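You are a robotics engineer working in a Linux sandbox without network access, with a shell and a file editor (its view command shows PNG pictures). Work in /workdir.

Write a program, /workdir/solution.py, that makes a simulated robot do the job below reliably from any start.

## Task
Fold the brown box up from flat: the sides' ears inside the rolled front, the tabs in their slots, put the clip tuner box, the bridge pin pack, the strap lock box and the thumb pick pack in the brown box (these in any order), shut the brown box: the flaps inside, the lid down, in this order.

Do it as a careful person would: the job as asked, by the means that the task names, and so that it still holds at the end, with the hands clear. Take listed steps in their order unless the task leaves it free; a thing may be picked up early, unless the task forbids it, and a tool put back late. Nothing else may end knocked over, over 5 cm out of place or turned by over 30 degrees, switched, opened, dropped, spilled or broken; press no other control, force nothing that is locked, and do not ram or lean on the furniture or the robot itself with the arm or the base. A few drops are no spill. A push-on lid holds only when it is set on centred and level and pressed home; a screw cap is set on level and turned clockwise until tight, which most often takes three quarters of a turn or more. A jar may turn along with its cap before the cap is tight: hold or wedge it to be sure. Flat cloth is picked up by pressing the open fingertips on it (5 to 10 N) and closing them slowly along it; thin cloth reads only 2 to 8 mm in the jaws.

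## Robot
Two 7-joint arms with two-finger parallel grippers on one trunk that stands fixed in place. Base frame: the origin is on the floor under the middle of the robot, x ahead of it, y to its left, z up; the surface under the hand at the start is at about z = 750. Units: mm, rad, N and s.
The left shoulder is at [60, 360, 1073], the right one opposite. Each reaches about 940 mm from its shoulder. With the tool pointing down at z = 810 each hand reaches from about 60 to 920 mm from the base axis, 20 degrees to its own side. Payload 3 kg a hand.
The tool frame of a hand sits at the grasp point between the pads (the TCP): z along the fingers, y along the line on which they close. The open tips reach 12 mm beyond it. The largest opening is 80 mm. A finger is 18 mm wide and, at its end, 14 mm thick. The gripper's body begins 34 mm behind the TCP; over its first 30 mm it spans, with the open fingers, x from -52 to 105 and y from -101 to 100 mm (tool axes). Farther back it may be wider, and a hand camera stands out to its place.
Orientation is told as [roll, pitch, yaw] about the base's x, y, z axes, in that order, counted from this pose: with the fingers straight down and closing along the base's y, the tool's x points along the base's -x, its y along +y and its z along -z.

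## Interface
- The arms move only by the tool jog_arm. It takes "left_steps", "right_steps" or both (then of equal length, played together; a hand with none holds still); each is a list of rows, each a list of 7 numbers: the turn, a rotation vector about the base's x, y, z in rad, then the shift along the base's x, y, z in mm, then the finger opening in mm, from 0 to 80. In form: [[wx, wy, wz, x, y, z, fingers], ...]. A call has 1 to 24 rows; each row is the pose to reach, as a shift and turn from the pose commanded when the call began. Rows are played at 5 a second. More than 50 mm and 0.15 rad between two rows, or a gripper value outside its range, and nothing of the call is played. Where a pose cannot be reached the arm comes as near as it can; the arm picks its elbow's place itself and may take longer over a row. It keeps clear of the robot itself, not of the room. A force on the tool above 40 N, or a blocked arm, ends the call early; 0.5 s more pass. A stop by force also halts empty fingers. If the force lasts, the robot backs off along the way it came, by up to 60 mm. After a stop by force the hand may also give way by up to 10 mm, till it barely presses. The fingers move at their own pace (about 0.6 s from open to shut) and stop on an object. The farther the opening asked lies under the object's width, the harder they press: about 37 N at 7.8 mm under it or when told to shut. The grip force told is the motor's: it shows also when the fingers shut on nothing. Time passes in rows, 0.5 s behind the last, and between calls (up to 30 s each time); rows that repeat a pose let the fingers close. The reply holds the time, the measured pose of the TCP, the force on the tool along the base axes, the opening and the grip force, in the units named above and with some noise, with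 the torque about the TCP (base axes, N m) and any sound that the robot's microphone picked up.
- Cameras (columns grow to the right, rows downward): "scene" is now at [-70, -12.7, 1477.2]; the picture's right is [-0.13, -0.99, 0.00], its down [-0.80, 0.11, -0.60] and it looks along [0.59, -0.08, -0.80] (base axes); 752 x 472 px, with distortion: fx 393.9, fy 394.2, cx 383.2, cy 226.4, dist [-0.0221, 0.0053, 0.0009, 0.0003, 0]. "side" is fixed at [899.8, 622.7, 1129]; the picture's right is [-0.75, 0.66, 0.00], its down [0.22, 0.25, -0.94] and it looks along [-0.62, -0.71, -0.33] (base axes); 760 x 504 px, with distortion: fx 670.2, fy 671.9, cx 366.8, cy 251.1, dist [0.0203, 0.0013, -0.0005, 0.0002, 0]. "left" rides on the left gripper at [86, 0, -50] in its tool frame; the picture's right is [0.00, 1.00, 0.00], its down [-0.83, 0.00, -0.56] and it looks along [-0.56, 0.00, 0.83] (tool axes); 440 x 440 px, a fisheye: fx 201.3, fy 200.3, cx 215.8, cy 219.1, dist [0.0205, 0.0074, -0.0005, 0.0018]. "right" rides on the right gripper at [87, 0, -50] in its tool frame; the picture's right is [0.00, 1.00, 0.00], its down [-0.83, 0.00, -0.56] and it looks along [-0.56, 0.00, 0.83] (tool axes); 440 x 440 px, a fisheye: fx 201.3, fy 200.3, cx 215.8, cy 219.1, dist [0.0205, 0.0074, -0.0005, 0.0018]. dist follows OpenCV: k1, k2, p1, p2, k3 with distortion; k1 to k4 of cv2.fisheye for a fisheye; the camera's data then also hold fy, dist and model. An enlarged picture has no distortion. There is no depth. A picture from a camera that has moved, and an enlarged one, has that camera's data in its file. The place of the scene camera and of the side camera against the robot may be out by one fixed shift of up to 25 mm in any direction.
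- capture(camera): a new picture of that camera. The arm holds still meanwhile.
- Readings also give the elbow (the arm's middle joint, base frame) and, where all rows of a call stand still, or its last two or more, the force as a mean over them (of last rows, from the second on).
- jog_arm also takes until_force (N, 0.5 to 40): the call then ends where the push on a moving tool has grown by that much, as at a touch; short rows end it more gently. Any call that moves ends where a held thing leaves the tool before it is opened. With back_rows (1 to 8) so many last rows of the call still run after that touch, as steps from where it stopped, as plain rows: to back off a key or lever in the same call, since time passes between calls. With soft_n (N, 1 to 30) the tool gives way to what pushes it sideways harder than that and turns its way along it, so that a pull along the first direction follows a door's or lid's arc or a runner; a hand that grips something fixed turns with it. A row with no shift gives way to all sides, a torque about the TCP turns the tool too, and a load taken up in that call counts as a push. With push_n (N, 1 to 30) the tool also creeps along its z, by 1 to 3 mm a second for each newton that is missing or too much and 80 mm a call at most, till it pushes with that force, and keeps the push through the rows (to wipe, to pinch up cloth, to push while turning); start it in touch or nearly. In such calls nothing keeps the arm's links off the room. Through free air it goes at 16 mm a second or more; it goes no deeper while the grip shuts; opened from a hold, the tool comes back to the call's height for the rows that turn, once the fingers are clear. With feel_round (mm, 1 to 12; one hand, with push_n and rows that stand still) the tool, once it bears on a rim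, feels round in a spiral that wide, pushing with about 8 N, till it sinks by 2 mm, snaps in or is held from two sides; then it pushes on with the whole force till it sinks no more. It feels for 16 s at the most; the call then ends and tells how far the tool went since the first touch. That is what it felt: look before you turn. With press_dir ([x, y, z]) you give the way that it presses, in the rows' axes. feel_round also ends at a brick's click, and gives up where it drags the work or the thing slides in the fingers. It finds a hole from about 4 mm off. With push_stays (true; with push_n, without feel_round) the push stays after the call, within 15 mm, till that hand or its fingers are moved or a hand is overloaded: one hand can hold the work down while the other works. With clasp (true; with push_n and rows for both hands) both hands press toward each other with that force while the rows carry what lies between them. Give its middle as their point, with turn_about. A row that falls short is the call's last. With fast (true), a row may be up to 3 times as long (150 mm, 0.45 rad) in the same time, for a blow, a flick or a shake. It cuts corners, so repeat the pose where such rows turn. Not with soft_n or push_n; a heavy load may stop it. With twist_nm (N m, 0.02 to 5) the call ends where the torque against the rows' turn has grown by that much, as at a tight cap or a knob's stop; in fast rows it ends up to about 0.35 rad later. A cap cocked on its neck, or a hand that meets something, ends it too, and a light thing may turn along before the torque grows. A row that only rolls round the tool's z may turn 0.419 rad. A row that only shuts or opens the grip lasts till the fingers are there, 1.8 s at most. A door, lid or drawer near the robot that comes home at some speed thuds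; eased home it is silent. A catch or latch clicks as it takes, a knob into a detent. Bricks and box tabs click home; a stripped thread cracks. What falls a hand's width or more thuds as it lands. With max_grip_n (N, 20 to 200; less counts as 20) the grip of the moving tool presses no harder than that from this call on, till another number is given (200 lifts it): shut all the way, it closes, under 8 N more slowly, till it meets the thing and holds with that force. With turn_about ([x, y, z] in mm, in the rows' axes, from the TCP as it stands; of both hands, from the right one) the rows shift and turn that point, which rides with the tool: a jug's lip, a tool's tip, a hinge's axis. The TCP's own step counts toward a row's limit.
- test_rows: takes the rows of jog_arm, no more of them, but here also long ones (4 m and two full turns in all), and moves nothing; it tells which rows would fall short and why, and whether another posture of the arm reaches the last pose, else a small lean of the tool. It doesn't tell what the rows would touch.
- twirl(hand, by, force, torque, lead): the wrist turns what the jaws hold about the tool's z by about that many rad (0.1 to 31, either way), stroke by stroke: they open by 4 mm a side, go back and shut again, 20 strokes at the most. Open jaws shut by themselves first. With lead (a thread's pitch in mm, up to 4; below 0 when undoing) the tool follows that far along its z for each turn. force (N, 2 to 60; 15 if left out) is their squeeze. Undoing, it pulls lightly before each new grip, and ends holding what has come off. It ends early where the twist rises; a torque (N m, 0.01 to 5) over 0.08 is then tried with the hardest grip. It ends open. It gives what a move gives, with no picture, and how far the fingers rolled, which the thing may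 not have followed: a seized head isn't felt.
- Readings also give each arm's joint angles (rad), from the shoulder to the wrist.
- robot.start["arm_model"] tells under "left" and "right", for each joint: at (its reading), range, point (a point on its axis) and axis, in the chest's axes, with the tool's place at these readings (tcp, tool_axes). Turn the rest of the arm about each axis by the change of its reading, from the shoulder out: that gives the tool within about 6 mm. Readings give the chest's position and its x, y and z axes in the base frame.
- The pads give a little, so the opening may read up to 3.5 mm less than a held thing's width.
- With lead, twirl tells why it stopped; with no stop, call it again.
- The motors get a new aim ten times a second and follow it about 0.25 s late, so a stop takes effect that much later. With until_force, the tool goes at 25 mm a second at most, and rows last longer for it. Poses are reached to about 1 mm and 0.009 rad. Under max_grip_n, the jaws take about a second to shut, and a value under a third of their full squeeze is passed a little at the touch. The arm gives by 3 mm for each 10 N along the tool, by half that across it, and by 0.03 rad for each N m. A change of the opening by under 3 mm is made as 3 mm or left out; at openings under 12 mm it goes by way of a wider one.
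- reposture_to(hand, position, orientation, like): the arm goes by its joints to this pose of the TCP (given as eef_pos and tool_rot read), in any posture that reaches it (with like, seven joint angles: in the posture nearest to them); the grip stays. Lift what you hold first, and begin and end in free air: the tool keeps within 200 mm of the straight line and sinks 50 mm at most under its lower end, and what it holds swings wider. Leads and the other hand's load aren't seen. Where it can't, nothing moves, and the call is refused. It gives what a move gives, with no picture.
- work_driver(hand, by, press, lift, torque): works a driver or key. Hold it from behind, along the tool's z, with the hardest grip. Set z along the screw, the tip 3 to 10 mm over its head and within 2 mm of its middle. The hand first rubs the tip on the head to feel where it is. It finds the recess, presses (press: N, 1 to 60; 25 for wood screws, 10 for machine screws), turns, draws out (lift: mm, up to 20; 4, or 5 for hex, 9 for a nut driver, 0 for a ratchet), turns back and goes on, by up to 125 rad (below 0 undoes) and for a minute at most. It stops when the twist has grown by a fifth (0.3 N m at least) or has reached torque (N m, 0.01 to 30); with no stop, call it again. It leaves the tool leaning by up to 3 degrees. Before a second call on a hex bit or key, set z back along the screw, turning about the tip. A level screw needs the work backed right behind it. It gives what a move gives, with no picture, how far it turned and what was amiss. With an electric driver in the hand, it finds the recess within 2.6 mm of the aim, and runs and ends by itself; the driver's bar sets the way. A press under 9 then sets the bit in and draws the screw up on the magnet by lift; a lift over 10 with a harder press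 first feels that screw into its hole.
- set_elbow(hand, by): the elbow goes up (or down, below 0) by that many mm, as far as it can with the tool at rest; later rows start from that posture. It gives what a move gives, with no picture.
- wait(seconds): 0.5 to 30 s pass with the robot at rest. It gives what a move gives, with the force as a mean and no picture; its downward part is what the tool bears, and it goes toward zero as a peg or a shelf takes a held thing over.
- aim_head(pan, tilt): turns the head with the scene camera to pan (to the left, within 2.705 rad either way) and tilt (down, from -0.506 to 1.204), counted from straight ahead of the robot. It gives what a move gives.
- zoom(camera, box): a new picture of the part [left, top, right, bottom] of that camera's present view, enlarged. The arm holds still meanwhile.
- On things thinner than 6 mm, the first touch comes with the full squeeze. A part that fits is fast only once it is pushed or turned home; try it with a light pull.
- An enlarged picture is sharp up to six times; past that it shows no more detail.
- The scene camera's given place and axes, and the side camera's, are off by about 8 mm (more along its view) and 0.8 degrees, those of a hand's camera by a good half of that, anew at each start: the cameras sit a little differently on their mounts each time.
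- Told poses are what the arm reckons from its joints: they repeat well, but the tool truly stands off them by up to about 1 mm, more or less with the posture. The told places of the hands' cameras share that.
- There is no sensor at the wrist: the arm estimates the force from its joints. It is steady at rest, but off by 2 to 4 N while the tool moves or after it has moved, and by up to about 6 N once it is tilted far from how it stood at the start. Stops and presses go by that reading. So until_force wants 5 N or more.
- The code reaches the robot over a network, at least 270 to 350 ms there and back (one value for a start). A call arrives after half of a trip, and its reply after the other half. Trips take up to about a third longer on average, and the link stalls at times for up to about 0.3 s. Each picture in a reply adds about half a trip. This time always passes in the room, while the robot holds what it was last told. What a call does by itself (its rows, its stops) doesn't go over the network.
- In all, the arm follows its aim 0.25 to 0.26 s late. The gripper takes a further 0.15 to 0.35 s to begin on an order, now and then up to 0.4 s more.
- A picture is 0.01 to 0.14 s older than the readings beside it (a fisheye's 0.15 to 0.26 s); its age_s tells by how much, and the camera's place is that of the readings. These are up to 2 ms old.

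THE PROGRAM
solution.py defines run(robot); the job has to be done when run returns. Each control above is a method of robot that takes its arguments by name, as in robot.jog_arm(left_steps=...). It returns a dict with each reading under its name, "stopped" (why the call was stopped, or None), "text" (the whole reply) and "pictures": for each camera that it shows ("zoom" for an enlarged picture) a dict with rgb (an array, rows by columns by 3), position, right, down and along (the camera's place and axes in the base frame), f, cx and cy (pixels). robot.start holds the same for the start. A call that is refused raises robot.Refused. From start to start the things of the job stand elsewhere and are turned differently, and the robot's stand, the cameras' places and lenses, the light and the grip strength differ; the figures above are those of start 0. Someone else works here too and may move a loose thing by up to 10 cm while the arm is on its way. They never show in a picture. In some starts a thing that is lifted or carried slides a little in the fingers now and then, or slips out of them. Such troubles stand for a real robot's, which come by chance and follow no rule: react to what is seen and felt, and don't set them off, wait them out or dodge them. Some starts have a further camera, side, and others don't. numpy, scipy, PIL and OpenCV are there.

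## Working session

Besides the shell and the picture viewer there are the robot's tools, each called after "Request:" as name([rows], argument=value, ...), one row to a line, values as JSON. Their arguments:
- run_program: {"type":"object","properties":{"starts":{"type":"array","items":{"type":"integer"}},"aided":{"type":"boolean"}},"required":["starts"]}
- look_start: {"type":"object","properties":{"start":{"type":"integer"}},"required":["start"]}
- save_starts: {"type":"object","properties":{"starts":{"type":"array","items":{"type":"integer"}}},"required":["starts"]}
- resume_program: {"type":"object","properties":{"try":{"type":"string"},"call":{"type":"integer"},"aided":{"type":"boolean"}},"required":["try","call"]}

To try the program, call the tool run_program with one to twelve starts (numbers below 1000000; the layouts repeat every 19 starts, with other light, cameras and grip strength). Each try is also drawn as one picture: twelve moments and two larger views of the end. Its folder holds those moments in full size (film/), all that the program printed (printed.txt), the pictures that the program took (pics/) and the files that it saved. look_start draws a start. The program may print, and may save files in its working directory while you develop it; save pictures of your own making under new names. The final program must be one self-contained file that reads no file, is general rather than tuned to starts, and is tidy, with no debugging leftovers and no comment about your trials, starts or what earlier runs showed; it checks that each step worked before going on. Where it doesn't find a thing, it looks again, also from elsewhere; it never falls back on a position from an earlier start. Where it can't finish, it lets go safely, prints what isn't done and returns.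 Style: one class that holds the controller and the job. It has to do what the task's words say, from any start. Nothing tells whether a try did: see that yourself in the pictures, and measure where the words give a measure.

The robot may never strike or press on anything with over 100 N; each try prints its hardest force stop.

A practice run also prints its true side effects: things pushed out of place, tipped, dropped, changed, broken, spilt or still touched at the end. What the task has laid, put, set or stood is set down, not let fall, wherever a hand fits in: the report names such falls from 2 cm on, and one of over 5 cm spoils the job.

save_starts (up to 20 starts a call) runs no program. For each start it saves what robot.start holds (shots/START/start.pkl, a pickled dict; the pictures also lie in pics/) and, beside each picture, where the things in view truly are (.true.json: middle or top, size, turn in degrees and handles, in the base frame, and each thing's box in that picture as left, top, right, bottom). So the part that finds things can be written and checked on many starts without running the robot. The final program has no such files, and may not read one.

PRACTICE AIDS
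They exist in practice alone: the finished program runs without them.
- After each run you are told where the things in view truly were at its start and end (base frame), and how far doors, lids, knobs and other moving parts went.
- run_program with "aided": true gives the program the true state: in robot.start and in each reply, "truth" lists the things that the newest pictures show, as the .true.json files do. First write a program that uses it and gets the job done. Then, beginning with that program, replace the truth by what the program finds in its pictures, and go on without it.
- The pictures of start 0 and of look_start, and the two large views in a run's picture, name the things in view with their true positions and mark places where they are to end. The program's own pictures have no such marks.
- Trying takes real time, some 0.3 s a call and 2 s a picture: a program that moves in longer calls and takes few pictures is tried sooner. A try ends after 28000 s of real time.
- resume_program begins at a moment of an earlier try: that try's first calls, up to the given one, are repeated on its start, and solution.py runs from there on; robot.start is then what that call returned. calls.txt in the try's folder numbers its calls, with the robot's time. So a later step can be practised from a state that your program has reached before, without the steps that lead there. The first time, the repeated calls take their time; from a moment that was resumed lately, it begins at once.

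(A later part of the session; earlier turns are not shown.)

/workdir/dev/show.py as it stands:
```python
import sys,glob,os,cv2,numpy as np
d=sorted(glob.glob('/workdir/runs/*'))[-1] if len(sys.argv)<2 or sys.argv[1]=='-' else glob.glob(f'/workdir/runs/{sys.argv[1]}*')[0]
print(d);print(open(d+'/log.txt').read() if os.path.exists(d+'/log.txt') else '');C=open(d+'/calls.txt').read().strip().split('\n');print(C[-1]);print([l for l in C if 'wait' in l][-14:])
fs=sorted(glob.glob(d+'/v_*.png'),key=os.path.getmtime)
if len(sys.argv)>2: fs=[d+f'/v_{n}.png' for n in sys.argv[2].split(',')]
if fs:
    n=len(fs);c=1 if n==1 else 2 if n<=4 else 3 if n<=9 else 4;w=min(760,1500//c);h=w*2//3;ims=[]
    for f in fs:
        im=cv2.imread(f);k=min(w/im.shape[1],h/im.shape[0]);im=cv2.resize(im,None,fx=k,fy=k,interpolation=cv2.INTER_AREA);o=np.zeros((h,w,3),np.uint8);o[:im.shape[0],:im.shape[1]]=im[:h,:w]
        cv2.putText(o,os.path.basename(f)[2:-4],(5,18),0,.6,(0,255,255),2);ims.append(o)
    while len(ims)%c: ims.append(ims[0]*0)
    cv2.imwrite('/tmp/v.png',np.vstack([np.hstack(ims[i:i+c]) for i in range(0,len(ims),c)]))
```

Request:
run_program(starts=[0,1,6,17,10,2], aided=true)

```text
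start 0: the program ran to its end; ended at 571 s after 269 calls; force stops 0; side effects: none; picture: runs/063_start0/film.png
truly, at the start (base frame, mm): brown box middle [470.0, -182.0, 751.0], turned 3.0 degrees; clip tuner box middle [413.0, -466.0, 759.0], turned -106.0 degrees; brown box inside top [470.0, -181.0, 753.0], turned 3.0 degrees; bridge pin pack middle [383.0, 216.0, 758.0], turned -86.0 degrees; strap lock box middle [568.0, -462.0, 759.0], turned 48.0 degrees; thumb pick pack middle [511.0, 246.0, 758.0], turned -52.0 degrees; brown box inner wall middle [480.0, -355.0, 751.0], turned to 0.0 degrees (shut 90.0, open 0.0); brown box wall top middle [478.0, -327.0, 751.0], turned to -0.0 degrees (shut 90.0, open 0.0); brown box right front ear middle [571.0, -294.0, 751.0], turned to -0.0 degrees (shut 90.0, open 0.0); brown box front wall middle [477.0, -299.0, 751.0], turned to -0.0 degrees (shut 90.0, open 0.0); cross screwdriver middle [645.0, 120.0, 765.0], turned -97.0 degrees; brown box left front ear middle [383.0, -305.0, 751.0], turned to -0.0 degrees (shut 90.0, open 0.0); largest hex key middle [727.0, 130.0, 765.0], turned to -0.0 degrees (shut 0.0, open 180.0); microfibre cloth middle [737.0, -402.0, 753.0], its own corners [[602.0, -290.0, 753.0], [623.0, -528.0, 754.0], [864.0, -509.0, 753.0], [843.0, -271.0, 753.0]], 100% lying open; second hex key middle [733.0, 136.0, 765.0], turned to -0.0 degrees (shut 0.0, open 180.0); third hex key middle [737.0, 141.0, 765.0], turned to -0.0 degrees (shut 0.0, open 180.0)
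truly, at the end (base frame, mm): brown box middle [471.0, 12.0, 751.0], turned 5.0 degrees; clip tuner box middle [413.0, -466.0, 759.0], turned -106.0 degrees; brown box inside top [471.0, 13.0, 753.0], turned 5.0 degrees; bridge pin pack middle [374.0, 386.0, 758.0], turned -68.0 degrees; strap lock box middle [568.0, -462.0, 759.0], turned 48.0 degrees; thumb pick pack middle [532.0, 336.0, 758.0], turned -65.0 degrees; brown box wall top middle [480.0, -77.0, 802.0], turned to 89.6 degrees (shut 90.0, open 0.0); brown box front wall middle [480.0, -80.0, 777.0], turned to 89.4 degrees (shut 90.0, open 0.0); brown box right front ear middle [519.0, -73.0, 776.0], turned to 89.6 degrees (shut 90.0, open 0.0); brown box inner wall middle [479.0, -73.0, 777.0], turned to 89.6 degrees (shut 90.0, open 0.0); brown box left front ear middle [440.0, -80.0, 777.0], turned to 89.6 degrees (shut 90.0, open 0.0); brown box lid flap middle [441.0, 345.0, 752.0], turned to 0.3 degrees (shut 90.0, open 0.0); marker pen middle [635.0, -160.0, 759.0], turned -99.0 degrees; brown box right lid wing middle [516.0, 248.0, 772.0], turned to 86.8 degrees (shut 90.0, open 0.0); pick tray middle [670.0, 370.0, 759.0], turned -90.0 degrees; guitar pick middle [668.0, 405.0, 752.0], turned -110.0 degrees
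truly, parts that move: brown box inner wall turns from 90 (shut) to 0 (open) degrees: 0 at the start, 0 to 103.5 on the way, 89.6 at the end; brown box wall top turns from 90 (shut) to 0 (open) degrees: -0 at the start, -0 to 97.4 on the way, 89.6 at the end; brown box right front ear turns from 90 (shut) to 0 (open) degrees: -0 at the start, -53.5 to 90.1 on the way, 89.6 at the end; brown box front wall turns from 90 (shut) to 0 (open) degrees: -0 at the start, -0.1 to 90.4 on the way, 89.4 at the end; brown box left front ear turns from 90 (shut) to 0 (open) degrees: -0 at the start, -58.6 to 153.6 on the way, 89.6 at the end; largest hex key turns from 0 (shut) to 180 (open) degrees: -0 at the start, -0 to -0 on the way, -0 at the end; second hex key turns from 0 (shut) to 180 (open) degrees: -0 at the start, -0 to -0 on the way, -0 at the end; third hex key turns from 0 (shut) to 180 (open) degrees: -0 at the start, -0 to -0 on the way, -0 at the end
Not done: folding the box up, packing the goods, shutting the box (could not roll the front in).

start 1: the program ran to its end; ended at 732 s after 369 calls; force stops 3, the hardest at 58 N; side effects: none; picture: runs/063_start1/film.png
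truly, at the start (base frame, mm): brown box middle [479.0, -80.0, 751.0], turned -3.0 degrees; clip tuner box middle [502.0, -350.0, 759.0], turned -58.0 degrees; brown box inside top [479.0, -78.0, 753.0], turned -3.0 degrees; bridge pin pack middle [468.0, 353.0, 758.0], turned -96.0 degrees; strap lock box middle [630.0, -351.0, 759.0], turned -79.0 degrees; thumb pick pack middle [622.0, 331.0, 758.0], turned -98.0 degrees; brown box lid flap middle [496.0, 255.0, 751.0], turned to 0.0 degrees (shut 90.0, open 0.0); brown box lid middle [490.0, 148.0, 751.0], turned to 0.0 degrees (shut 90.0, open 0.0); brown box left lid wing middle [407.0, 156.0, 751.0], turned to 0.0 degrees (shut 90.0, open 0.0); brown box right lid wing middle [575.0, 147.0, 751.0], turned to 0.0 degrees (shut 90.0, open 0.0); brown box inner wall middle [470.0, -253.0, 751.0], turned to 0.0 degrees (shut 90.0, open 0.0); brown box wall top middle [472.0, -225.0, 751.0], turned to -0.0 degrees (shut 90.0, open 0.0); brown box front wall middle [473.0, -197.0, 751.0], turned to -0.0 degrees (shut 90.0, open 0.0); brown box back wall middle [485.0, 37.0, 751.0], turned to -0.0 degrees (shut 90.0, open 0.0); cross screwdriver middle [695.0, 220.0, 765.0], turned -97.0 degrees; brown box left front ear middle [379.0, -193.0, 751.0], turned to -0.0 degrees (shut 90.0, open 0.0)
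truly, at the end (base frame, mm): brown box middle [490.0, -105.0, 751.0], turned 6.0 degrees; clip tuner box middle [469.0, -143.0, 762.0], turned -172.0 degrees; brown box inside top [489.0, -103.0, 753.0], turned 6.0 degrees; bridge pin pack middle [526.0, -131.0, 761.0], turned -84.0 degrees; strap lock box middle [517.0, -62.0, 762.0], turned -176.0 degrees; thumb pick pack middle [453.0, -76.0, 761.0], turned -80.0 degrees; brown box lid flap middle [463.0, 136.0, 908.0], turned to 64.5 degrees (shut 90.0, open 0.0); brown box wall top middle [499.0, -193.0, 802.0], turned to 83.7 degrees (shut 90.0, open 0.0); brown box front wall middle [500.0, -196.0, 777.0], turned to 89.5 degrees (shut 90.0, open 0.0); brown box right front ear middle [539.0, -189.0, 776.0], turned to 89.6 degrees (shut 90.0, open 0.0); brown box inner wall middle [499.0, -189.0, 777.0], turned to 95.4 degrees (shut 90.0, open 0.0); brown box left front ear middle [459.0, -197.0, 777.0], turned to 89.9 degrees (shut 90.0, open 0.0); brown box right lid wing middle [535.0, 85.0, 838.0], turned to 84.2 degrees (shut 90.0, open 0.0); brown box lid middle [468.0, 90.0, 823.0], turned to 45.4 degrees (shut 90.0, open 0.0); cross screwdriver middle [695.0, 220.0, 765.0], turned -97.0 degrees; brown box right side middle [558.0, -97.0, 777.0], turned to 90.3 degrees (shut 90.0, open 0.0)
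truly, parts that move: brown box lid flap turns from 90 (shut) to 0 (open) degrees: 0 at the start, 0 to 94.6 on the way, 64.5 at the end; brown box lid turns from 90 (shut) to 0 (open) degrees: 0 at the start, -2.7 to 92.6 on the way, 45.4 at the end; brown box left lid wing turns from 90 (shut) to 0 (open) degrees: 0 at the start, -0.1 to 159 on the way, 86.2 at the end; brown box right lid wing turns from 90 (shut) to 0 (open) degrees: 0 at the start, -0.1 to 160 on the way, 84.2 at the end; brown box inner wall turns from 90 (shut) to 0 (open) degrees: 0 at the start, 0 to 103.9 on the way, 95.4 at the end; brown box wall top turns from 90 (shut) to 0 (open) degrees: -0 at the start, -0 to 97.4 on the way, 83.7 at the end; brown box front wall turns from 90 (shut) to 0 (open) degrees: -0 at the start, -0.1 to 90.2 on the way, 89.5 at the end; brown box back wall turns from 90 (shut) to 0 (open) degrees: -0 at the start, -0 to 18.5 on the way, 1.9 at the end
Trouble while trying to fold the near back ear and far back ear: the bridge pin pack has moved
Trouble while trying to pack the clip tuner box: the clip tuner box slipped out
Trouble while trying to shut the lid: stopped in row 15 (left hand): the force on the tool passed its limit at 40 N (the readings are from after the stop); the commanded pose is now the measured one
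Trouble while trying to shut the lid: stopped in row 13 (left hand): the force on the tool passed its limit at 58 N (the readings are from after the stop); the commanded pose is now the measured one
Trouble while trying to shut the lid: stopped in row 12 (left hand): the force on the tool passed its limit at 46 N (the readings are from after the stop); the commanded pose is now the measured one
Not done: shutting the box (could not shut the lid).

start 6: the program ran to its end; ended at 723 s after 352 calls; force stops 3, the hardest at 48 N; side effects: none; picture: runs/063_start6/film.png
truly, at the start (base frame, mm): brown box middle [448.0, -22.0, 751.0], turned 26.0 degrees; clip tuner box middle [370.0, -266.0, 759.0], turned -83.0 degrees; brown box inside top [447.0, -20.0, 753.0], turned 26.0 degrees; bridge pin pack middle [451.0, 413.0, 758.0], turned -79.0 degrees; strap lock box middle [536.0, -332.0, 759.0], turned -94.0 degrees; thumb pick pack middle [565.0, 379.0, 758.0], turned 85.0 degrees; brown box inner wall middle [523.0, -178.0, 751.0], turned to 0.0 degrees (shut 90.0, open 0.0); cross screwdriver middle [645.0, 270.0, 765.0], turned -97.0 degrees; brown box wall top middle [511.0, -152.0, 751.0], turned to -0.0 degrees (shut 90.0, open 0.0); brown box right lid wing middle [423.0, 224.0, 751.0], turned to 0.0 degrees (shut 90.0, open 0.0); brown box front wall middle [499.0, -127.0, 751.0], turned to -0.0 degrees (shut 90.0, open 0.0); brown box left front ear middle [414.0, -168.0, 751.0], turned to -0.0 degrees (shut 90.0, open 0.0); brown box right back ear middle [482.0, 124.0, 751.0], turned to 0.0 degrees (shut 90.0, open 0.0); brown box right front ear middle [584.0, -87.0, 751.0], turned to -0.0 degrees (shut 90.0, open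 0.0); largest hex key middle [726.0, 281.0, 765.0], turned to -0.0 degrees (shut 0.0, open 180.0); second hex key middle [732.0, 286.0, 765.0], turned to -0.0 degrees (shut 0.0, open 180.0)
truly, at the end (base frame, mm): brown box middle [480.0, -42.0, 751.0], turned 6.0 degrees; clip tuner box middle [461.0, -76.0, 762.0], turned -175.0 degrees; brown box inside top [480.0, -40.0, 753.0], turned 6.0 degrees; bridge pin pack middle [518.0, -65.0, 761.0], turned -84.0 degrees; strap lock box middle [499.0, 3.0, 762.0], turned -175.0 degrees; thumb pick pack middle [446.0, -8.0, 761.0], turned 96.0 degrees; brown box lid flap middle [456.0, 198.0, 909.0], turned to 64.7 degrees (shut 90.0, open 0.0); brown box wall top middle [489.0, -130.0, 802.0], turned to 88.2 degrees (shut 90.0, open 0.0); brown box front wall middle [489.0, -133.0, 777.0], turned to 89.4 degrees (shut 90.0, open 0.0); brown box right front ear middle [528.0, -126.0, 777.0], turned to 89.6 degrees (shut 90.0, open 0.0); brown box inner wall middle [488.0, -126.0, 777.0], turned to 90.9 degrees (shut 90.0, open 0.0); brown box left front ear middle [449.0, -134.0, 777.0], turned to 89.6 degrees (shut 90.0, open 0.0); brown box right lid wing middle [527.0, 146.0, 838.0], turned to 86.3 degrees (shut 90.0, open 0.0); cross screwdriver middle [645.0, 270.0, 765.0], turned -97.0 degrees; brown box lid middle [460.0, 153.0, 823.0], turned to 46.6 degrees (shut 90.0, open 0.0); brown box right side middle [549.0, -35.0, 777.0], turned to 89.5 degrees (shut 90.0, open 0.0)
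truly, parts that move: brown box inner wall turns from 90 (shut) to 0 (open) degrees: 0 at the start, 0 to 103.4 on the way, 90.9 at the end; brown box wall top turns from 90 (shut) to 0 (open) degrees: -0 at the start, -0 to 97.8 on the way, 88.2 at the end; brown box right lid wing turns from 90 (shut) to 0 (open) degrees: 0 at the start, 0 to 160.3 on the way, 86.3 at the end; brown box front wall turns from 90 (shut) to 0 (open) degrees: -0 at the start, -0.1 to 90.5 on the way, 89.4 at the end; brown box left front ear turns from 90 (shut) to 0 (open) degrees: -0 at the start, -62.9 to 154 on the way, 89.6 at the end; brown box right back ear turns from 90 (shut) to 0 (open) degrees: 0 at the start, -56.4 to 82.4 on the way, 82.3 at the end; brown box right front ear turns from 90 (shut) to 0 (open) degrees: -0 at the start, -58 to 90 on the way, 89.6 at the end; largest hex key turns from 0 (shut) to 180 (open) degrees: -0 at the start, -0 to -0 on the way, -0 at the end
Trouble while trying to bring the blank to the bench's edge: stopped in row 3 (left hand): the arm was blocked (arm near the robot's body); the commanded pose is now the measured one
Trouble while trying to fold the near back ear and far back ear: the bridge pin pack is not between the fingers
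Trouble while trying to shut the lid: stopped in row 15 (left hand): the force on the tool passed its limit at 40 N (the readings are from after the stop); the commanded pose is now the measured one
Trouble while trying to shut the lid: stopped in row 12 (left hand): the force on the tool passed its limit at 48 N (the readings are from after the stop); the commanded pose is now the measured one
Trouble while trying to shut the lid: stopped in row 12 (left hand): the force on the tool passed its limit at 46 N (the readings are from after the stop); the commanded pose is now the measured one
Not done: shutting the box (could not shut the lid).

start 17: the program ran to its end; ended at 104 s after 58 calls; force stops 0; side effects: none; picture: runs/063_start17/film.png
truly, at the start (base frame, mm): brown box middle [345.0, 21.0, 751.0], turned -21.0 degrees; clip tuner box middle [332.0, -248.0, 759.0], turned 35.0 degrees; brown box inside top [346.0, 23.0, 753.0], turned -21.0 degrees; bridge pin pack middle [295.0, 448.0, 758.0], turned -106.0 degrees; strap lock box middle [445.0, -291.0, 759.0], turned -102.0 degrees; thumb pick pack middle [387.0, 395.0, 758.0], turned -130.0 degrees; cross screwdriver middle [545.0, 320.0, 765.0], turned -97.0 degrees; brown box lid flap middle [463.0, 335.0, 751.0], turned to 0.0 degrees (shut 90.0, open 0.0); brown box lid middle [425.0, 235.0, 751.0], turned to -0.0 degrees (shut 90.0, open 0.0); largest hex key middle [626.0, 331.0, 765.0], turned to -0.0 degrees (shut 0.0, open 180.0); brown box right lid wing middle [505.0, 208.0, 751.0], turned to -0.0 degrees (shut 90.0, open 0.0); second hex key middle [632.0, 336.0, 765.0], turned to -0.0 degrees (shut 0.0, open 180.0); brown box left lid wing middle [348.0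, 268.0, 751.0], turned to 0.0 degrees (shut 90.0, open 0.0); third hex key middle [637.0, 342.0, 765.0], turned to -0.0 degrees (shut 0.0, open 180.0); microfibre cloth middle [637.0, -202.0, 753.0], its own corners [[502.0, -90.0, 753.0], [523.0, -328.0, 754.0], [764.0, -309.0, 753.0], [743.0, -71.0, 753.0]], 100% lying open; smallest hex key middle [641.0, 348.0, 765.0], turned to -0.0 degrees (shut 0.0, open 180.0)
truly, at the end (base frame, mm): brown box middle [345.0, 21.0, 751.0], turned -21.0 degrees; clip tuner box middle [332.0, -248.0, 759.0], turned 35.0 degrees; brown box inside top [346.0, 23.0, 753.0], turned -21.0 degrees; bridge pin pack middle [295.0, 448.0, 758.0], turned -106.0 degrees; strap lock box middle [445.0, -291.0, 759.0], turned -102.0 degrees; thumb pick pack middle [387.0, 395.0, 758.0], turned -130.0 degrees; brown box right front ear middle [392.0, -122.0, 751.0], turned to 0.0 degrees (shut 90.0, open 0.0); brown box lid flap middle [463.0, 335.0, 751.0], turned to 0.0 degrees (shut 90.0, open 0.0); brown box inner wall middle [284.0, -141.0, 751.0], turned to -0.0 degrees (shut 90.0, open 0.0); brown box wall top middle [294.0, -115.0, 751.0], turned to -0.0 degrees (shut 90.0, open 0.0); brown box front wall middle [304.0, -88.0, 751.0], turned to -0.0 degrees (shut 90.0, open 0.0); brown box left lid wing middle [348.0, 268.0, 751.0], turned to 0.0 degrees (shut 90.0, open 0.0); cross screwdriver middle [545.0, 320.0, 765.0], turned -97.0 degrees; brown box right side middle [433.0, -12.0, 751.0], turned to 0.0 degrees (shut 90.0, open 0.0); rusty stripped screw middle [559.0, 469.0, 753.0], turned 39.0 degrees; brown box lid middle [425.0, 235.0, 751.0], turned to -0.0 degrees (shut 90.0, open 0.0)
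truly, parts that move: brown box lid flap turns from 90 (shut) to 0 (open) degrees: 0 at the start, 0 to 0 on the way, 0 at the end; brown box lid turns from 90 (shut) to 0 (open) degrees: -0 at the start, -0 to -0 on the way, -0 at the end; largest hex key turns from 0 (shut) to 180 (open) degrees: -0 at the start, -0 to -0 on the way, -0 at the end; brown box right lid wing turns from 90 (shut) to 0 (open) degrees: -0 at the start, -0 to -0 on the way, -0 at the end; second hex key turns from 0 (shut) to 180 (open) degrees: -0 at the start, -0 to -0 on the way, -0 at the end; brown box left lid wing turns from 90 (shut) to 0 (open) degrees: 0 at the start, 0 to 0 on the way, 0 at the end; third hex key turns from 0 (shut) to 180 (open) degrees: -0 at the start, -0 to -0 on the way, -0 at the end; smallest hex key turns from 0 (shut) to 180 (open) degrees: -0 at the start, -0 to -0 on the way, -0 at the end
Trouble while trying to bring the blank to the bench's edge: there is no free room on the bench
Trouble while trying to bring the blank to the bench's edge: there is no free room on the bench
Trouble while trying to bring the blank to the bench's edge: there is no free room on the bench
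Trouble while trying to bring the blank to the bench's edge: there is no free room on the bench
Trouble while trying to bring the blank to the bench's edge: there is no free room on the bench
Trouble while trying to bring the blank to the bench's edge: there is no free room on the bench
Not done: folding the box up, packing the goods, shutting the box (could not bring the blank to the bench's edge).

start 10: the program ran to its end; ended at 129 s after 71 calls; force stops 0; side effects: none; picture: runs/063_start10/film.png
truly, at the start (base frame, mm): brown box middle [371.0, -71.0, 751.0], turned 18.0 degrees; clip tuner box middle [270.0, -312.0, 759.0], turned -87.0 degrees; brown box inside top [370.0, -70.0, 753.0], turned 18.0 degrees; bridge pin pack middle [370.0, 397.0, 758.0], turned -150.0 degrees; strap lock box middle [412.0, -322.0, 759.0], turned -11.0 degrees; thumb pick pack middle [420.0, 295.0, 758.0], turned -64.0 degrees; largest hex key middle [627.0, 280.0, 765.0], turned to -0.0 degrees (shut 0.0, open 180.0); second hex key middle [633.0, 286.0, 765.0], turned to -0.0 degrees (shut 0.0, open 180.0); third hex key middle [637.0, 292.0, 765.0], turned to -0.0 degrees (shut 0.0, open 180.0); smallest hex key middle [641.0, 297.0, 765.0], turned to -0.0 degrees (shut 0.0, open 180.0); folding hex key set middle [635.0, 280.0, 761.0], turned -78.0 degrees; cross screwdriver middle [545.0, 270.0, 765.0], turned -97.0 degrees; felt polishing block middle [630.0, 120.0, 763.0], turned -18.0 degrees; felt oiling block middle [612.0, 30.0, 763.0], turned 18.0 degrees; pencil middle [740.0, 375.0, 754.0], turned -40.0 degrees; microfibre cloth middle [637.0, -252.0, 753.0], its own corners [[502.0, -140.0, 753.0], [523.0, -378.0, 754.0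], [764.0, -359.0, 753.0], [743.0, -121.0, 753.0]], 100% lying open
truly, at the end (base frame, mm): brown box middle [371.0, -71.0, 751.0], turned 18.0 degrees; clip tuner box middle [270.0, -312.0, 759.0], turned -87.0 degrees; brown box inside top [370.0, -70.0, 753.0], turned 18.0 degrees; bridge pin pack middle [370.0, 397.0, 758.0], turned -150.0 degrees; strap lock box middle [412.0, -322.0, 759.0], turned -11.0 degrees; thumb pick pack middle [428.0, 379.0, 758.0], turned -91.0 degrees; brown box inner wall middle [424.0, -236.0, 751.0], turned to 0.0 degrees (shut 90.0, open 0.0); brown box wall top middle [416.0, -209.0, 751.0], turned to -0.0 degrees (shut 90.0, open 0.0); brown box front wall middle [407.0, -182.0, 751.0], turned to -0.0 degrees (shut 90.0, open 0.0); brown box left front ear middle [318.0, -212.0, 751.0], turned to -0.0 degrees (shut 90.0, open 0.0); cross screwdriver middle [545.0, 270.0, 765.0], turned -97.0 degrees; brown box right front ear middle [497.0, -154.0, 751.0], turned to -0.0 degrees (shut 90.0, open 0.0); brown box right lid wing middle [380.0, 175.0, 751.0], turned to 0.0 degrees (shut 90.0, open 0.0); brown box lid flap middle [268.0, 247.0, 751.0], turned to 0.0 degrees (shut 90.0, open 0.0); rusty stripped screw middle [559.0, 419.0, 753.0], turned 39.0 degrees; brown box lid middle [301.0, 146.0, 751.0], turned to 0.0 degrees (shut 90.0, open 0.0)
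truly, parts that move: largest hex key turns from 0 (shut) to 180 (open) degrees: -0 at the start, -0 to -0 on the way, -0 at the end; second hex key turns from 0 (shut) to 180 (open) degrees: -0 at the start, -0 to -0 on the way, -0 at the end; third hex key turns from 0 (shut) to 180 (open) degrees: -0 at the start, -0 to -0 on the way, -0 at the end; smallest hex key turns from 0 (shut) to 180 (open) degrees: -0 at the start, -0 to -0 on the way, -0 at the end; brown box wall top turns from 90 (shut) to 0 (open) degrees: -0 at the start, -0 to -0 on the way, -0 at the end; brown box front wall turns from 90 (shut) to 0 (open) degrees: -0 at the start, -0 to -0 on the way, -0 at the end; brown box inner wall turns from 90 (shut) to 0 (open) degrees: 0 at the start, 0 to 0 on the way, 0 at the end; brown box right lid wing turns from 90 (shut) to 0 (open) degrees: 0 at the start, 0 to 0 on the way, 0 at the end
Trouble while trying to bring the blank to the bench's edge: there is no free room on the bench
Trouble while trying to bring the blank to the bench's edge: there is no free room on the bench
Trouble while trying to bring the blank to the bench's edge: there is no free room on the bench
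Trouble while trying to bring the blank to the bench's edge: there is no free room on the bench
Trouble while trying to bring the blank to the bench's edge: there is no free room on the bench
Trouble while trying to bring the blank to the bench's edge: there is no free room on the bench
Not done: folding the box up, packing the goods, shutting the box (could not bring the blank to the bench's edge).

start 2: the program ran to its end; ended at 596 s after 270 calls; force stops 0; side effects: screwdriver was pushed out of place; picture: runs/063_start2/film.png
truly, at the start (base frame, mm): brown box middle [486.0, -74.0, 751.0], turned -16.0 degrees; clip tuner box middle [390.0, -339.0, 759.0], turned -106.0 degrees; brown box inside top [486.0, -72.0, 753.0], turned -16.0 degrees; bridge pin pack middle [518.0, 341.0, 758.0], turned -59.0 degrees; strap lock box middle [580.0, -267.0, 759.0], turned -88.0 degrees; thumb pick pack middle [374.0, 267.0, 758.0], turned -127.0 degrees; brown box right front ear middle [543.0, -213.0, 751.0], turned to -0.0 degrees (shut 90.0, open 0.0); brown box wall top middle [445.0, -213.0, 751.0], turned to -0.0 degrees (shut 90.0, open 0.0); brown box inner wall middle [437.0, -240.0, 751.0], turned to -0.0 degrees (shut 90.0, open 0.0); brown box front wall middle [453.0, -186.0, 751.0], turned to -0.0 degrees (shut 90.0, open 0.0); brown box right side middle [576.0, -100.0, 751.0], turned to 0.0 degrees (shut 90.0, open 0.0); brown box lid middle [550.0, 145.0, 751.0], turned to -0.0 degrees (shut 90.0, open 0.0); brown box left lid wing middle [470.0, 172.0, 751.0], turned to 0.0 degrees (shut 90.0, open 0.0); brown box left front ear middle [363.0, -160.0, 752.0], turned to -0.0 degrees (shut 90.0, open 0.0); microfibre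 cloth middle [737.0, -252.0, 753.0], its own corners [[602.0, -140.0, 753.0], [623.0, -378.0, 754.0], [864.0, -359.0, 753.0], [843.0, -121.0, 753.0]], 100% lying open; brown box lid flap middle [580.0, 248.0, 751.0], turned to 0.0 degrees (shut 90.0, open 0.0)
truly, at the end (base frame, mm): brown box middle [474.0, 71.0, 752.0], turned 6.0 degrees; clip tuner box middle [390.0, -339.0, 759.0], turned -106.0 degrees; brown box inside top [474.0, 73.0, 753.0], turned 6.0 degrees; bridge pin pack middle [433.0, 457.0, 758.0], turned -83.0 degrees; strap lock box middle [542.0, -341.0, 759.0], turned 180.0 degrees; thumb pick pack middle [528.0, 404.0, 758.0], turned -146.0 degrees; brown box wall top middle [483.0, -17.0, 802.0], turned to 88.9 degrees (shut 90.0, open 0.0); brown box front wall middle [483.0, -20.0, 777.0], turned to 89.4 degrees (shut 90.0, open 0.0); brown box right front ear middle [522.0, -13.0, 777.0], turned to 89.6 degrees (shut 90.0, open 0.0); brown box inner wall middle [482.0, -13.0, 777.0], turned to 90.3 degrees (shut 90.0, open 0.0); brown box left front ear middle [443.0, -21.0, 777.0], turned to 89.6 degrees (shut 90.0, open 0.0); brown box lid flap middle [441.0, 405.0, 752.0], turned to 0.2 degrees (shut 90.0, open 0.0); brown box right lid wing middle [517.0, 308.0, 771.0], turned to 85.7 degrees (shut 90.0, open 0.0); marker pen middle [635.0, -10.0, 759.0], turned -99.0 degrees; guitar pick middle [669.0, 486.0, 752.0], turned -60.0 degrees; pick tray middle [670.0, 520.0, 759.0], turned -90.0 degrees
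truly, parts that move: brown box right front ear turns from 90 (shut) to 0 (open) degrees: -0 at the start, -52.6 to 90 on the way, 89.6 at the end; brown box wall top turns from 90 (shut) to 0 (open) degrees: -0 at the start, -0 to 97.4 on the way, 88.9 at the end; brown box inner wall turns from 90 (shut) to 0 (open) degrees: -0 at the start, -0 to 109.3 on the way, 90.3 at the end; brown box front wall turns from 90 (shut) to 0 (open) degrees: -0 at the start, -0 to 90.5 on the way, 89.4 at the end; brown box right side turns from 90 (shut) to 0 (open) degrees: 0 at the start, 0 to 153.7 on the way, 89.8 at the end; brown box lid turns from 90 (shut) to 0 (open) degrees: -0 at the start, -0.1 to 11.8 on the way, 0.5 at the end; brown box left lid wing turns from 90 (shut) to 0 (open) degrees: 0 at the start, -0.1 to 158.8 on the way, 85.7 at the end; brown box left front ear turns from 90 (shut) to 0 (open) degrees: -0 at the start, -58.4 to 155.2 on the way, 89.6 at the end
Not done: folding the box up, packing the goods, shutting the box (could not roll the front in).
```

```bash
cd /workdir/fin; python3 show.py 63 1 | cut -c1-230; python3 show.py 63 0 2 -t 14 | cut -c1-200; python3 show.py 63 6 -g '!|TROUBLE|spot|park|    l' | cut -c1-200 | head -24;  python3 show.py 63 1 6 10 17 -t 0 -g xxxx -p '0[1-4]'
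```

```text
== 063_start1
  reposture left
  reposture right
 18.4 at(114,-80,-2.8) err(0.7,0.5,0.1) q0.97 F2,2
  edge 365.9 -0.1 work(471,-79) 4
MARK #11 survey
  reposture right
 42.9 at(94,-82,-0.3) moved(2,-3,-0.3) err(1.0,0.1,-0.4) q0.95 F5,10 #22 bring the blank to the
  reposture right
 66.7 at(97,-83,-0.3) moved(3,-1,-0.0) err(0.8,0.4,-0.4) ns=31 q0.97 F22,6 #33 near side 44 #34 push the blank back
  park ctb at(-31,-283,0)
  spot ctb True 130 0.86 at(40,-265,122) err(-1.4,1.6,-0.5) 
  reposture right
 96.2 at(97,-83,-0.3) moved(-0,-0,0.0) err(0.8,0.3,-0.4) q0.96 F2,3
  reposture right
 120.6 at(97,-83,-0.6) moved(0,-1,-0.3) err(0.8,-0.4,0.3) fs=15/16 q0.87 F20,6 #60 far side 16
  reposture right
 144.7 at(96,-83,-0.6) moved(-1,0,-0.0) err(0.1,0.9,0.3) fs=48/48 q0.96 F7,21 #72 far side 50
  reposture right
 170.8 at(100,-85,0.1) moved(3,-2,0.7) err(0.3,0.9,-0.0) fw=17/17 q0.96 F21,5 #84 far wing 18
  reposture right
 196.2 at(100,-85,0.2) moved(-0,-0,0.1) err(0.3,0.7,0.0) nw=16 q0.96 F32,6 #96 near wing 18
  reposture right
 234.5 at(103,-85,1.1) moved(4,1,1.0) err(-0.1,0.2,0.0) fw=87/87 nw=87/86 q0.95 F22,20 #113 near wing and
  reposture left
 272.7 at(105,-86,1.9) moved(2,-1,0.8) err(-0.0,0.4,-0.2) fs=80/81 ns=79 q0.85 F22,23 #130 near side and
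  reposture left
 302.1 at(106,-85,1.9) moved(1,0,0.0) err(0.5,0.7,-0.2) ffe=83/79 nfe=83/84 q0.90 F19,4 #141 near front ea
  reposture left
 332.4 at(108,-86,2.2) moved(2,-1,0.2) err(0.5,-0.3,0.0) fr=18/17 q0.90 F8,26 #155 front 18
  ! 371.6 latch:1138 heard: click, click
  reposture left
  reposture right
 380.9 at(109,-53,3.3) moved(3,16,1.1) err(4.0,-0.6,0.1) fr=76/90 to=90/84 in=90/95 fs=92/89 ns=84 q0.81 F4,5 #177 roll the front in 90,9
  park bpp at(86,434,-3)
  spot bpp True 130 0.76 at(-8,461,73) err(6.9,-7.8,-5.5) 
  TROUBLE the bridge pin pack has moved
     l[ 15 405  80] w79.9 F[2 0 0] q[-1.4  0.6  1.3  2.6 -1.1  0.7  0.7] r[  40 -280  192] w79.9 F[1 0 0] q[-1.5 -0.6  1.5  2.4  0.8  0.9 -2.1]
  shot 1 trouble fr=90 to=84 in=95 li=-2 fl=0 fw=87 ffe=90 nw=86 nfe=90 [-4.  1.  1.] 0.0
 398.8 at(110,-54,3.2) moved(0,-0,-0.0) err(4.3,-0.8,0.1) fr=76/90 fbe=-24 nbe=-27 q0.85 F4,2
  reposture left
  reposture right
 432.8 at(107,-54,3.8) moved(-3,-0,0.6) err(2.8,-0.0,0.7) fr=76/90 fbe=85 nbe=85 q0.96 F3,2 #201 near back ear
  reposture left
  reposture right
 473.3 at(105,-58,3.9) moved(-2,-4,0.1) err(2.7,-1.8,-0.2) fr=76/90 fl=61/63 q0.95 F3,4 #218 flap 62
  spot ctb True 130 0.83 at(-60,-304,-2) err(3.2,0.2,0.5) 
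  ! 488.2 carry:1205 stopped in row 3 (right hand): the held thing left the tool; the commanded pose is now the
     l[ 69 390 192] w79.5 F[ 1 -1 -1] q[-1.6  0.9  1.7  2.4 -1.   1.1 -0.8] r[ -37 -132   81] w0.0 F[ 1 -2  0] q[-1.2 -0.9  1.8  2.5  1.3  0.9 -0.5]
  TROUBLE the clip tuner box slipped out
     l[ 69 389 192] w79.5 F[ 2 -3 -1] q[-1.6  0.9  1.7  2.4 -1.   1.1 -0.8] r[-22 -32  80] w0.0 F[ 2 -1 -1] q[-1.2 -0.9  1.9  2.4  1.2  0.9 -0.3]
  shot 2 trouble fr=90 to=84 in=95 ba=2 fs=89 ffe=90 fbe=85 ns=89 nfe=90 nbe=80 [-3.  2.  1.] 0.0
  reposture left
  reposture right
 499.8 at(105,-57,4.1) moved(0,0,0.1) err(2.8,-1.5,-0.1) fr=76/90 q0.97 F3,4
  reposture left
  reposture right
  spot ctb True 130 0.82 at(-50,-235,-1) err(3.0,0.1,1.0) 
  spot ctb True 80 0.89 at(-26,-34,-1) err(0.4,-1.3,0.0) 
  reposture left
  reposture right
 531.8 at(105,-59,4.2) moved(-0,-2,0.2) err(2.9,-1.3,0.1) fr=76/90 q0.93 F3,3 #257 pack the clip tuner bo
  spot bpp True 130 0.79 at(1,473,77) err(2.9,-1.0,-1.0) 
  spot ctb True 80 0.76 at(-25,-33,-1) err(1.0,-1.6,0.0) 
  spot bpp True 80 0.77 at(35,-29,90) err(3.0,-1.1,-0.5) 
  reposture right
 563.2 at(105,-59,4.2) moved(0,-0,-0.0) err(3.0,-1.7,0.1) fr=76/90 q0.92 F3,3 #274 pack the bridge pin pa
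  spot tpp True 130 0.81 at(179,379,75) err(0.4,0.5,-2.5) 
  spot ctb True 80 0.76 at(-25,-32,-1) err(1.1,-1.0,0.0) 
  spot bpp True 80 0.78 at(34,-28,90) err(2.1,-0.5,-0.5) 
  spot tpp True 80 0.89 at(-31,38,92) err(2.6,0.5,0.0) 
  reposture right
 591.7 at(105,-59,4.2) moved(0,0,-0.0) err(3.1,-1.5,0.1) fr=76/90 q0.93 F3,2 #291 pack the thumb pick pa
  spot slb True 130 0.80 at(138,-301,98) err(0.3,1.0,1.0) 
  spot ctb True 80 0.75 at(-27,-32,-1) err(-0.3,-0.8,0.0) 
  spot bpp True 80 0.79 at(33,-27,90) err(1.2,-1.3,-0.5) 
  spot tpp True 80 0.89 at(-32,38,93) err(0.2,0.7,1.5) 
  spot slb True 80 0.78 at(29,44,2) err(3.2,1.7,2.0) 
 620.8 at(106,-59,4.2) moved(0,0,-0.0) err(2.2,-1.4,0.0) fr=76/90 q0.94 F2,2 #307 pack the strap lock bo
  reposture right
 646.3 at(108,-59,4.5) moved(2,0,0.4) err(2.5,-1.3,0.4) fr=76/90 ba=0 li=15/10 q0.93 F3,4 #320 raise the lid 12,13
  ! 659.0 close_lid:1293 stopped in row 15 (left hand): the force on the tool passed its limit at 40 N (the reading
     l[  1  76 196] w8.9 F[3 6 6] q[-0.9  1.3  1.6  2.3 -1.3  0.9 -0.1] r[ 72 -74  40] w2.6 F[ 1 -6  1] q[-2.  -0.7  2.3  2.2  1.5  1.  -2.4]
  TROUBLE stopped in row 15 (left hand): the force on the tool passed its limit at 40 N (t
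     l[  1  76 196] w8.9 F[3 6 6] q[-0.9  1.3  1.6  2.3 -1.3  0.9 -0.1] r[ 72 -74  40] w2.6 F[ 1 -6  1] q[-2.  -0.7  2.3  2.2  1.5  1.  -2.4]
  shot 3 trouble fr=90 to=84 in=95 li=88 fl=67 fs=89 fw=86 ffe=90 nw=86 nfe=90 [ -1. -16.   2.] 3.0
  reposture left
  reposture right
 673.5 at(110,-75,7.2) moved(1,-16,2.7) err(2.7,-1.0,0.1) fr=76/90 ba=2 li=33/41 fl=23/64 q1.01 F9,6
  ! 684.5 close_lid:1293 stopped in row 13 (left hand): the force on the tool passed its limit at 58 N (the reading
     l[ -1  75 196] w0.3 F[1 0 4] q[-0.8  0.9  1.5  2.4 -1.1  0.6 -0.1] r[ 72 -75  40] w2.6 F[ 2 -4  0] q[-2.  -0.7  2.3  2.2  1.4  1.  -2.4]
  TROUBLE stopped in row 13 (left hand): the force on the tool passed its limit at 58 N (t
     l[ -1  75 196] w0.3 F[1 0 4] q[-0.8  0.9  1.5  2.4 -1.1  0.6 -0.1] r[ 72 -75  40] w2.6 F[ 2 -4  0] q[-2.  -0.7  2.3  2.2  1.4  1.  -2.4]
  shot 4 trouble fr=90 to=84 in=95 li=93 fl=69 fs=90 fw=84 ffe=90 nw=86 nfe=90 [  3. -19.   1.] 0.0
  reposture right
 697.1 at(118,-93,7.4) moved(5,-19,0.2) err(2.3,-0.2,0.3) fr=76/90 ba=4 li=43/46 fl=29/64 q0.99 F4,4
  ! 707.5 close_lid:1293 stopped in row 12 (left hand): the force on the tool passed its limit at 46 N (the reading
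     l[ -1  79 196] w9.9 F[-1  2  4] q[-0.8  1.   1.5  2.3 -1.2  0.7 -0. ] r[ 72 -75  40] w2.6 F[ 2 -3  1] q[-2.  -0.8  2.3  2.1  1.5  1.  -2.4]
  TROUBLE stopped in row 12 (left hand): the force on the tool passed its limit at 46 N (t
     l[ -1  79 196] w9.9 F[-1  2  4] q[-0.8  1.   1.5  2.3 -1.2  0.7 -0. ] r[ 72 -75  40] w2.6 F[ 2 -3  1] q[-2.  -0.8  2.3  2.1  1.5  1.  -2.4]
  shot 5 trouble fr=90 to=84 in=95 li=91 fl=69 fs=90 fw=84 ffe=90 nw=86 nfe=90 [  5. -14.   2.] -1.0
  reposture right
 720.7 at(126,-105,6.6) moved(6,-13,-0.8) err(1.2,-0.4,0.5) fr=76/90 ba=3 li=46/45 fl=23/64 q0.94 F5,4
  reposture right
  shot 6 end fr=90 to=84 in=95 li=45 fl=64 fs=90 fw=84 ffe=90 nfe=90 [-1.  0.  1.] 0.0
END 731.2 75
== 063_start0
  ! 424.9 latch:1138 heard: click, click
  reposture left
  reposture right
 433.5 at(155,-88,3.9) moved(4,16,0.5) err(2.7,0.3,1.0) fr=74/89 to=90/85 in=90/94 fs=91 ns=86 q0.93 F4,6
  reposture left
  reposture right
 476.5 at(157,-54,4.5) moved(4,16,0.6) err(2.9,-0.6,0.6) fr=92/89 to=90/90 in=90/89 fs=91 ns=87 q0.89 F3,3
  reposture left
  reposture right
 520.0 at(158,-22,4.8) moved(3,15,0.4) err(2.6,-0.2,0.0) fr=92/89 to=90/89 in=90/90 fs=91 ns=87 q0.92 F4,2
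  reposture right
 561.3 at(156,11,5.3) moved(1,17,0.5) err(2.0,-0.8,0.5) fr=84/89 to=90/90 in=90/90 fs=91 ns=88 q0.92 F3,3
  shot 1 end fr=89 to=90 in=90 fl=0 fw=87 ffe=90 nfe=90 [-2.  1.  1.] 0.0
END 570.1 60
== 063_start2
 409.0 at(156,-66,3.9) moved(1,-1,0.1) err(-1.2,-0.7,-0.1) fr=19/17 q0.77 F4,26 #189 front 18
  ! 449.3 latch:1138 heard: click, click
  reposture left
  reposture right
 458.1 at(158,-31,4.3) moved(5,18,0.4) err(1.8,1.0,0.3) fr=73/89 to=90/87 in=90/92 fs=92 ns=85 q0.89 F4,6
  reposture right
 499.1 at(158,4,4.8) moved(2,18,0.5) err(0.5,0.6,-0.2) fr=90/89 to=90/89 in=90/90 fs=92/90 ns=87 q0.86 F4,4
  reposture right
 542.0 at(160,37,5.2) moved(4,16,0.4) err(2.2,0.0,0.2) fr=96/89 to=90/89 in=90/90 fs=93 ns=86 q0.88 F3,3
  reposture left
  reposture right
 585.2 at(161,72,6.1) moved(4,18,0.9) err(1.5,0.6,0.0) fr=91/89 to=90/89 in=90/90 fs=93 ns=86 q0.85 F3,4
  shot 1 end fr=89 to=89 in=90 fl=0 fw=86 ffe=90 nfe=90 [-2. -1.  2.] 0.0
END 594.9 59
== 063_start6
  park ctb at(-130,-255,-26)
  spot ctb True 130 0.84 at(-175,-187,70) err(0.8,-0.3,-1.0) 
  ! 69.7 push_sideways:968 stopped in row 3 (left hand): the arm was blocked (arm near the robot's body); the command
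     l[-128  203   39] w0.0 F[-1 -2  1] q[ 0.   0.1  0.4  3.  -0.9  0.1 -0.2] r[  87 -162   40] w0.0 F[0 0 1] q[-1.6 -0.8  2.1  2.4  1.2  0.7 -2. ]
  TROUBLE stopped in row 3 (left hand): the arm was blocked (arm near the robot's body); t
     l[-128  203   39] w0.0 F[-1 -2  1] q[ 0.   0.1  0.4  3.  -0.9  0.1 -0.2] r[  87 -162   40] w0.0 F[0 0 1] q[-1.6 -0.8  2.1  2.4  1.2  0.7 -2. ]
  ! 73.4 let_go:764 left hand out of reach, approached as far as the arm can: row 3 (row 3: joint 4 at its end (1 is at the shoulder); short by 15.0 mm and 0.0 rad)
     l[-127  204   53] w0.0 F[ 0 -2  0] q[-0.3  0.   0.8  3.  -0.4  0.1 -0.6] r[  87 -162   85] w0.0 F[-1  1  0] q[-1.5 -0.7  2.   2.4  1.1  0.7 -1.9]
  ! 399.8 latch:1138 heard: click, click
  park bpp at(80,435,-4)
  spot bpp True 130 0.85 at(15,409,96) err(-0.3,-1.2,-0.5) 
  TROUBLE the bridge pin pack is not between the fingers
     l[ 15 409  19] w0.0 F[0 0 1] q[-1.5  0.8  1.1  2.6 -1.4  0.7  1. ] r[  40 -280  192] w79.6 F[ 0  2 -1] q[-1.4 -0.6  1.6  2.4  0.8  0.9 -2. ]
  spot ctb True 130 0.85 at(-46,-306,-3) err(-0.2,0.0,1.5) 
  spot ctb True 80 0.89 at(-20,-34,-0) err(1.0,-1.3,0.5) 
  spot bpp True 130 0.84 at(67,466,97) err(0.5,-1.6,0.0) 
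  spot ctb True 80 0.73 at(-25,-34,-2) err(-3.2,-2.7,-1.0) 
  spot bpp True 80 0.81 at(35,-29,90) err(0.8,-1.7,-0.5) 
  spot tpp True 130 0.82 at(132,369,81) err(-2.0,-1.1,0.5) 
  spot ctb True 80 0.72 at(-25,-35,-0) err(-2.9,-3.4,0.5) 
  spot bpp True 80 0.82 at(34,-30,90) err(0.1,-2.4,-0.5) 
  spot tpp True 80 0.87 at(-33,37,90) err(-1.4,0.1,-0.5) 
  spot slb True 130 0.76 at(47,-335,82) err(0.3,1.5,1.0) 
== 063_start1

== 063_start6

== 063_start10

== 063_start17
```

View /tmp/v.png

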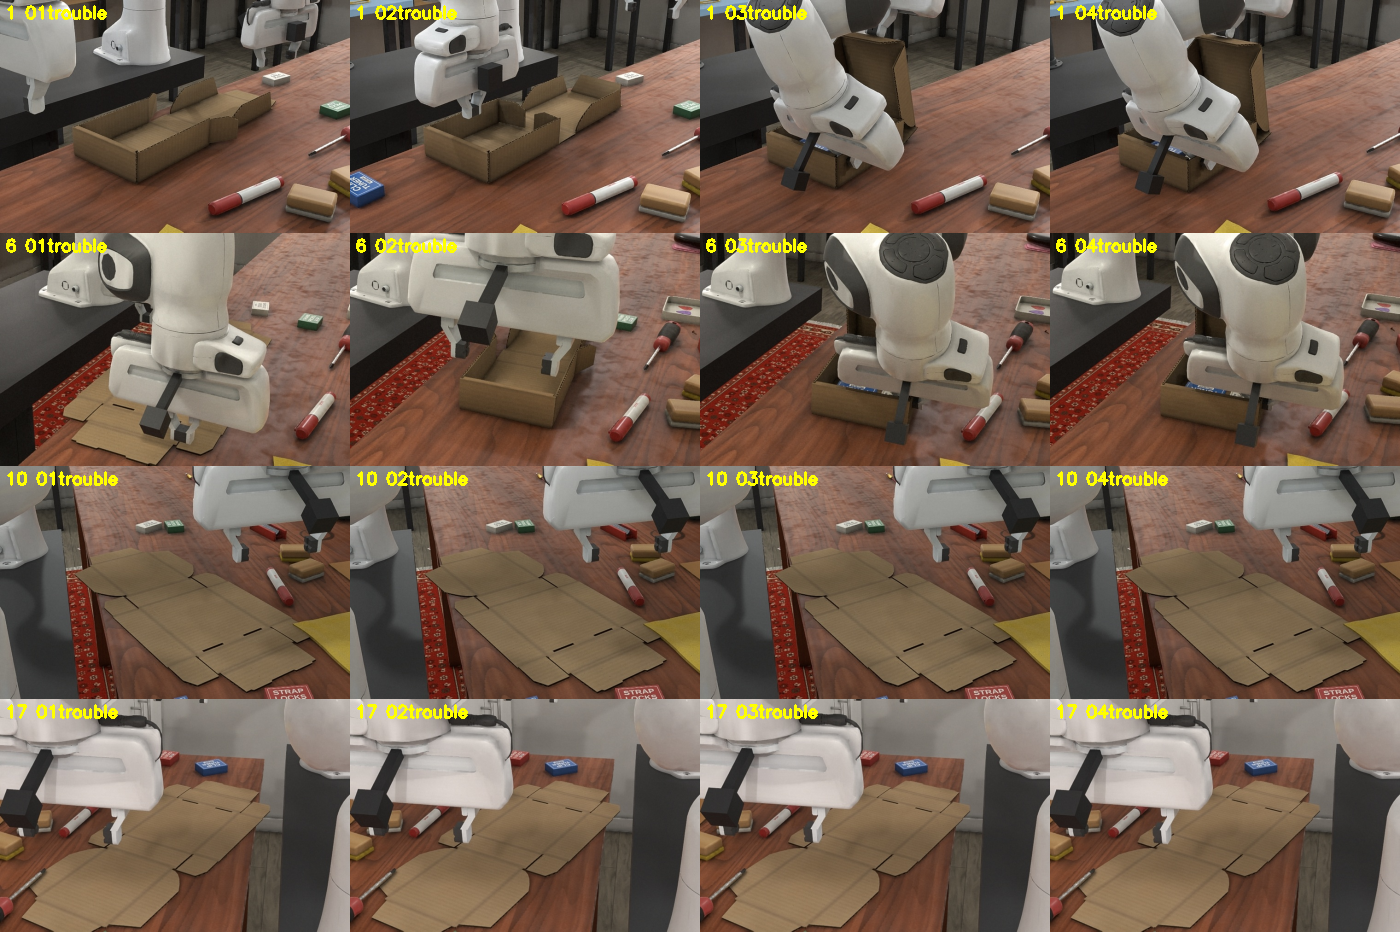

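```bash
cd /workdir/fin; python3 show.py 63 6 | sed -n 1,22p | cut -c1-150; grep -n 'def ' ../dev/steps.py | tr '\n' ' ' | cut -c1-900; ls ../runs | tail -22 | tr '\n' ' '; grep -h 'back ear\|bbe\|rbe' ../runs/05[5-9]*/printed.txt ../runs/05[5-9]*/log.txt 2>/dev/null | cut -c1-220 | tail -8
```

```text
== 063_start6
  reposture left
  reposture right
 19.4 at(133,-21,25.5) err(0.0,0.6,-0.4) q0.93 F2,3
  edge 314.7 0.1 work(465,-31) 4
MARK #11 survey
  park ctb at(-130,-255,-26)
  spot ctb True 130 0.84 at(-175,-187,70) err(0.8,-0.3,-1.0) 
  reposture right
 53.2 at(133,-22,25.5) moved(-0,-0,0.0) err(-0.1,0.6,-0.3) q0.92 F2,3
  ! 69.7 push_sideways:968 stopped in row 3 (left hand): the arm was blocked (arm near the robot's body); the command
     l[-128  203   39] w0.0 F[-1 -2  1] q[ 0.   0.1  0.4  3.  -0.9  0.1 -0.2] r[  87 -162   40] w0.0 F[0 0 1] q[-1.6 -0.8  2.1  2.4  1.2  0.7 -2. ]
  TROUBLE stopped in row 3 (left hand): the arm was blocked (arm near the robot's body); t
     l[-128  203   39] w0.0 F[-1 -2  1] q[ 0.   0.1  0.4  3.  -0.9  0.1 -0.2] r[  87 -162   40] w0.0 F[0 0 1] q[-1.6 -0.8  2.1  2.4  1.2  0.7 -2. ]
  shot 1 trouble fr=-0 to=0 in=0 ba=0 li=-0 fl=0 fs=0 ffe=0 nw=-0 nbe=0 [ 1. -0.  2.] 1.0
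  ! 73.4 let_go:764 left hand out of reach, approached as far as the arm can: row 3 (row 3: joint 4 at its end (1 is at the shoulder); short by 15.0 m
     l[-127  204   53] w0.0 F[ 0 -2  0] q[-0.3  0.   0.8  3.  -0.4  0.1 -0.6] r[  87 -162   85] w0.0 F[-1  1  0] q[-1.5 -0.7  2.   2.4  1.1  0.7 -1.9]
  reposture left
 81.3 at(93,-31,0.7) moved(1,0,0.7) err(-0.0,0.3,-0.1) q0.86 F3,5 #39 bring the blank to the
 103.7 at(96,-30,0.9) moved(3,1,0.2) err(0.5,0.9,0.1) ns=33 q0.91 F22,6 #49 near side 44
  reposture right
 122.2 at(142,-28,1.7) moved(-9,1,0.8) err(0.5,1.1,-0.2) q0.86 F2,3 #58 push the blank back
4:def dirn(a): return A(np.cos(np.radians(a)),np.sin(np.radians(a)),0) 5:def facing(out,lean): return tool(out+180,lean,out)   # camera and lean toward 'out', fingers spread across it 6:def lift(b,h,dz,v=40): 8:def tip(p,out,lean,w): 11:def touch(hinge,out,a,d,lean,w,h=14,bite=3.5,floor=1.5,flip=False): 19:def up(q,dz,dxy=(0,0)): return (q[0]+A(*dxy,dz),q[1],q[2]) 20:def pin(b,h,p,out,lean,w,n=24,z=2.8,also=None): 24:def pinpose(p,out,lean,w,z): return tip((*p,z),out,lean,w) 25:def arc(a0,a1,step=13): return np.linspace(a0,a1,int(np.ceil(abs(a1-a0)/step))+1) 26:def ang(b,n): return b.T[n]['now'] 27:def seek(b,c='side',p=(0,60,30),half=330,name=None): 33:def cs(a): return np.cos(np.radians(a)),np.sin(np.radians(a)) 35:def upright(b,h,R): return rz(split(b.B@R,h)[0])@R0 36:def homepose(h): return tip((40,390,180),BACK,0,80) if h=='left' else tip((40,-190,180),FRONT,0,80) 37:def route(b,h,q
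052_start0 053_start0 054_start0 055_start0 056_start0 057_start0 058_start0 059_start0 060_start1 060_start16 060_start5 060_start6 061_start0 061_start1 061_start6 062_start0 063_start0 063_start1 063_start10 063_start17 063_start2 063_start6 
```

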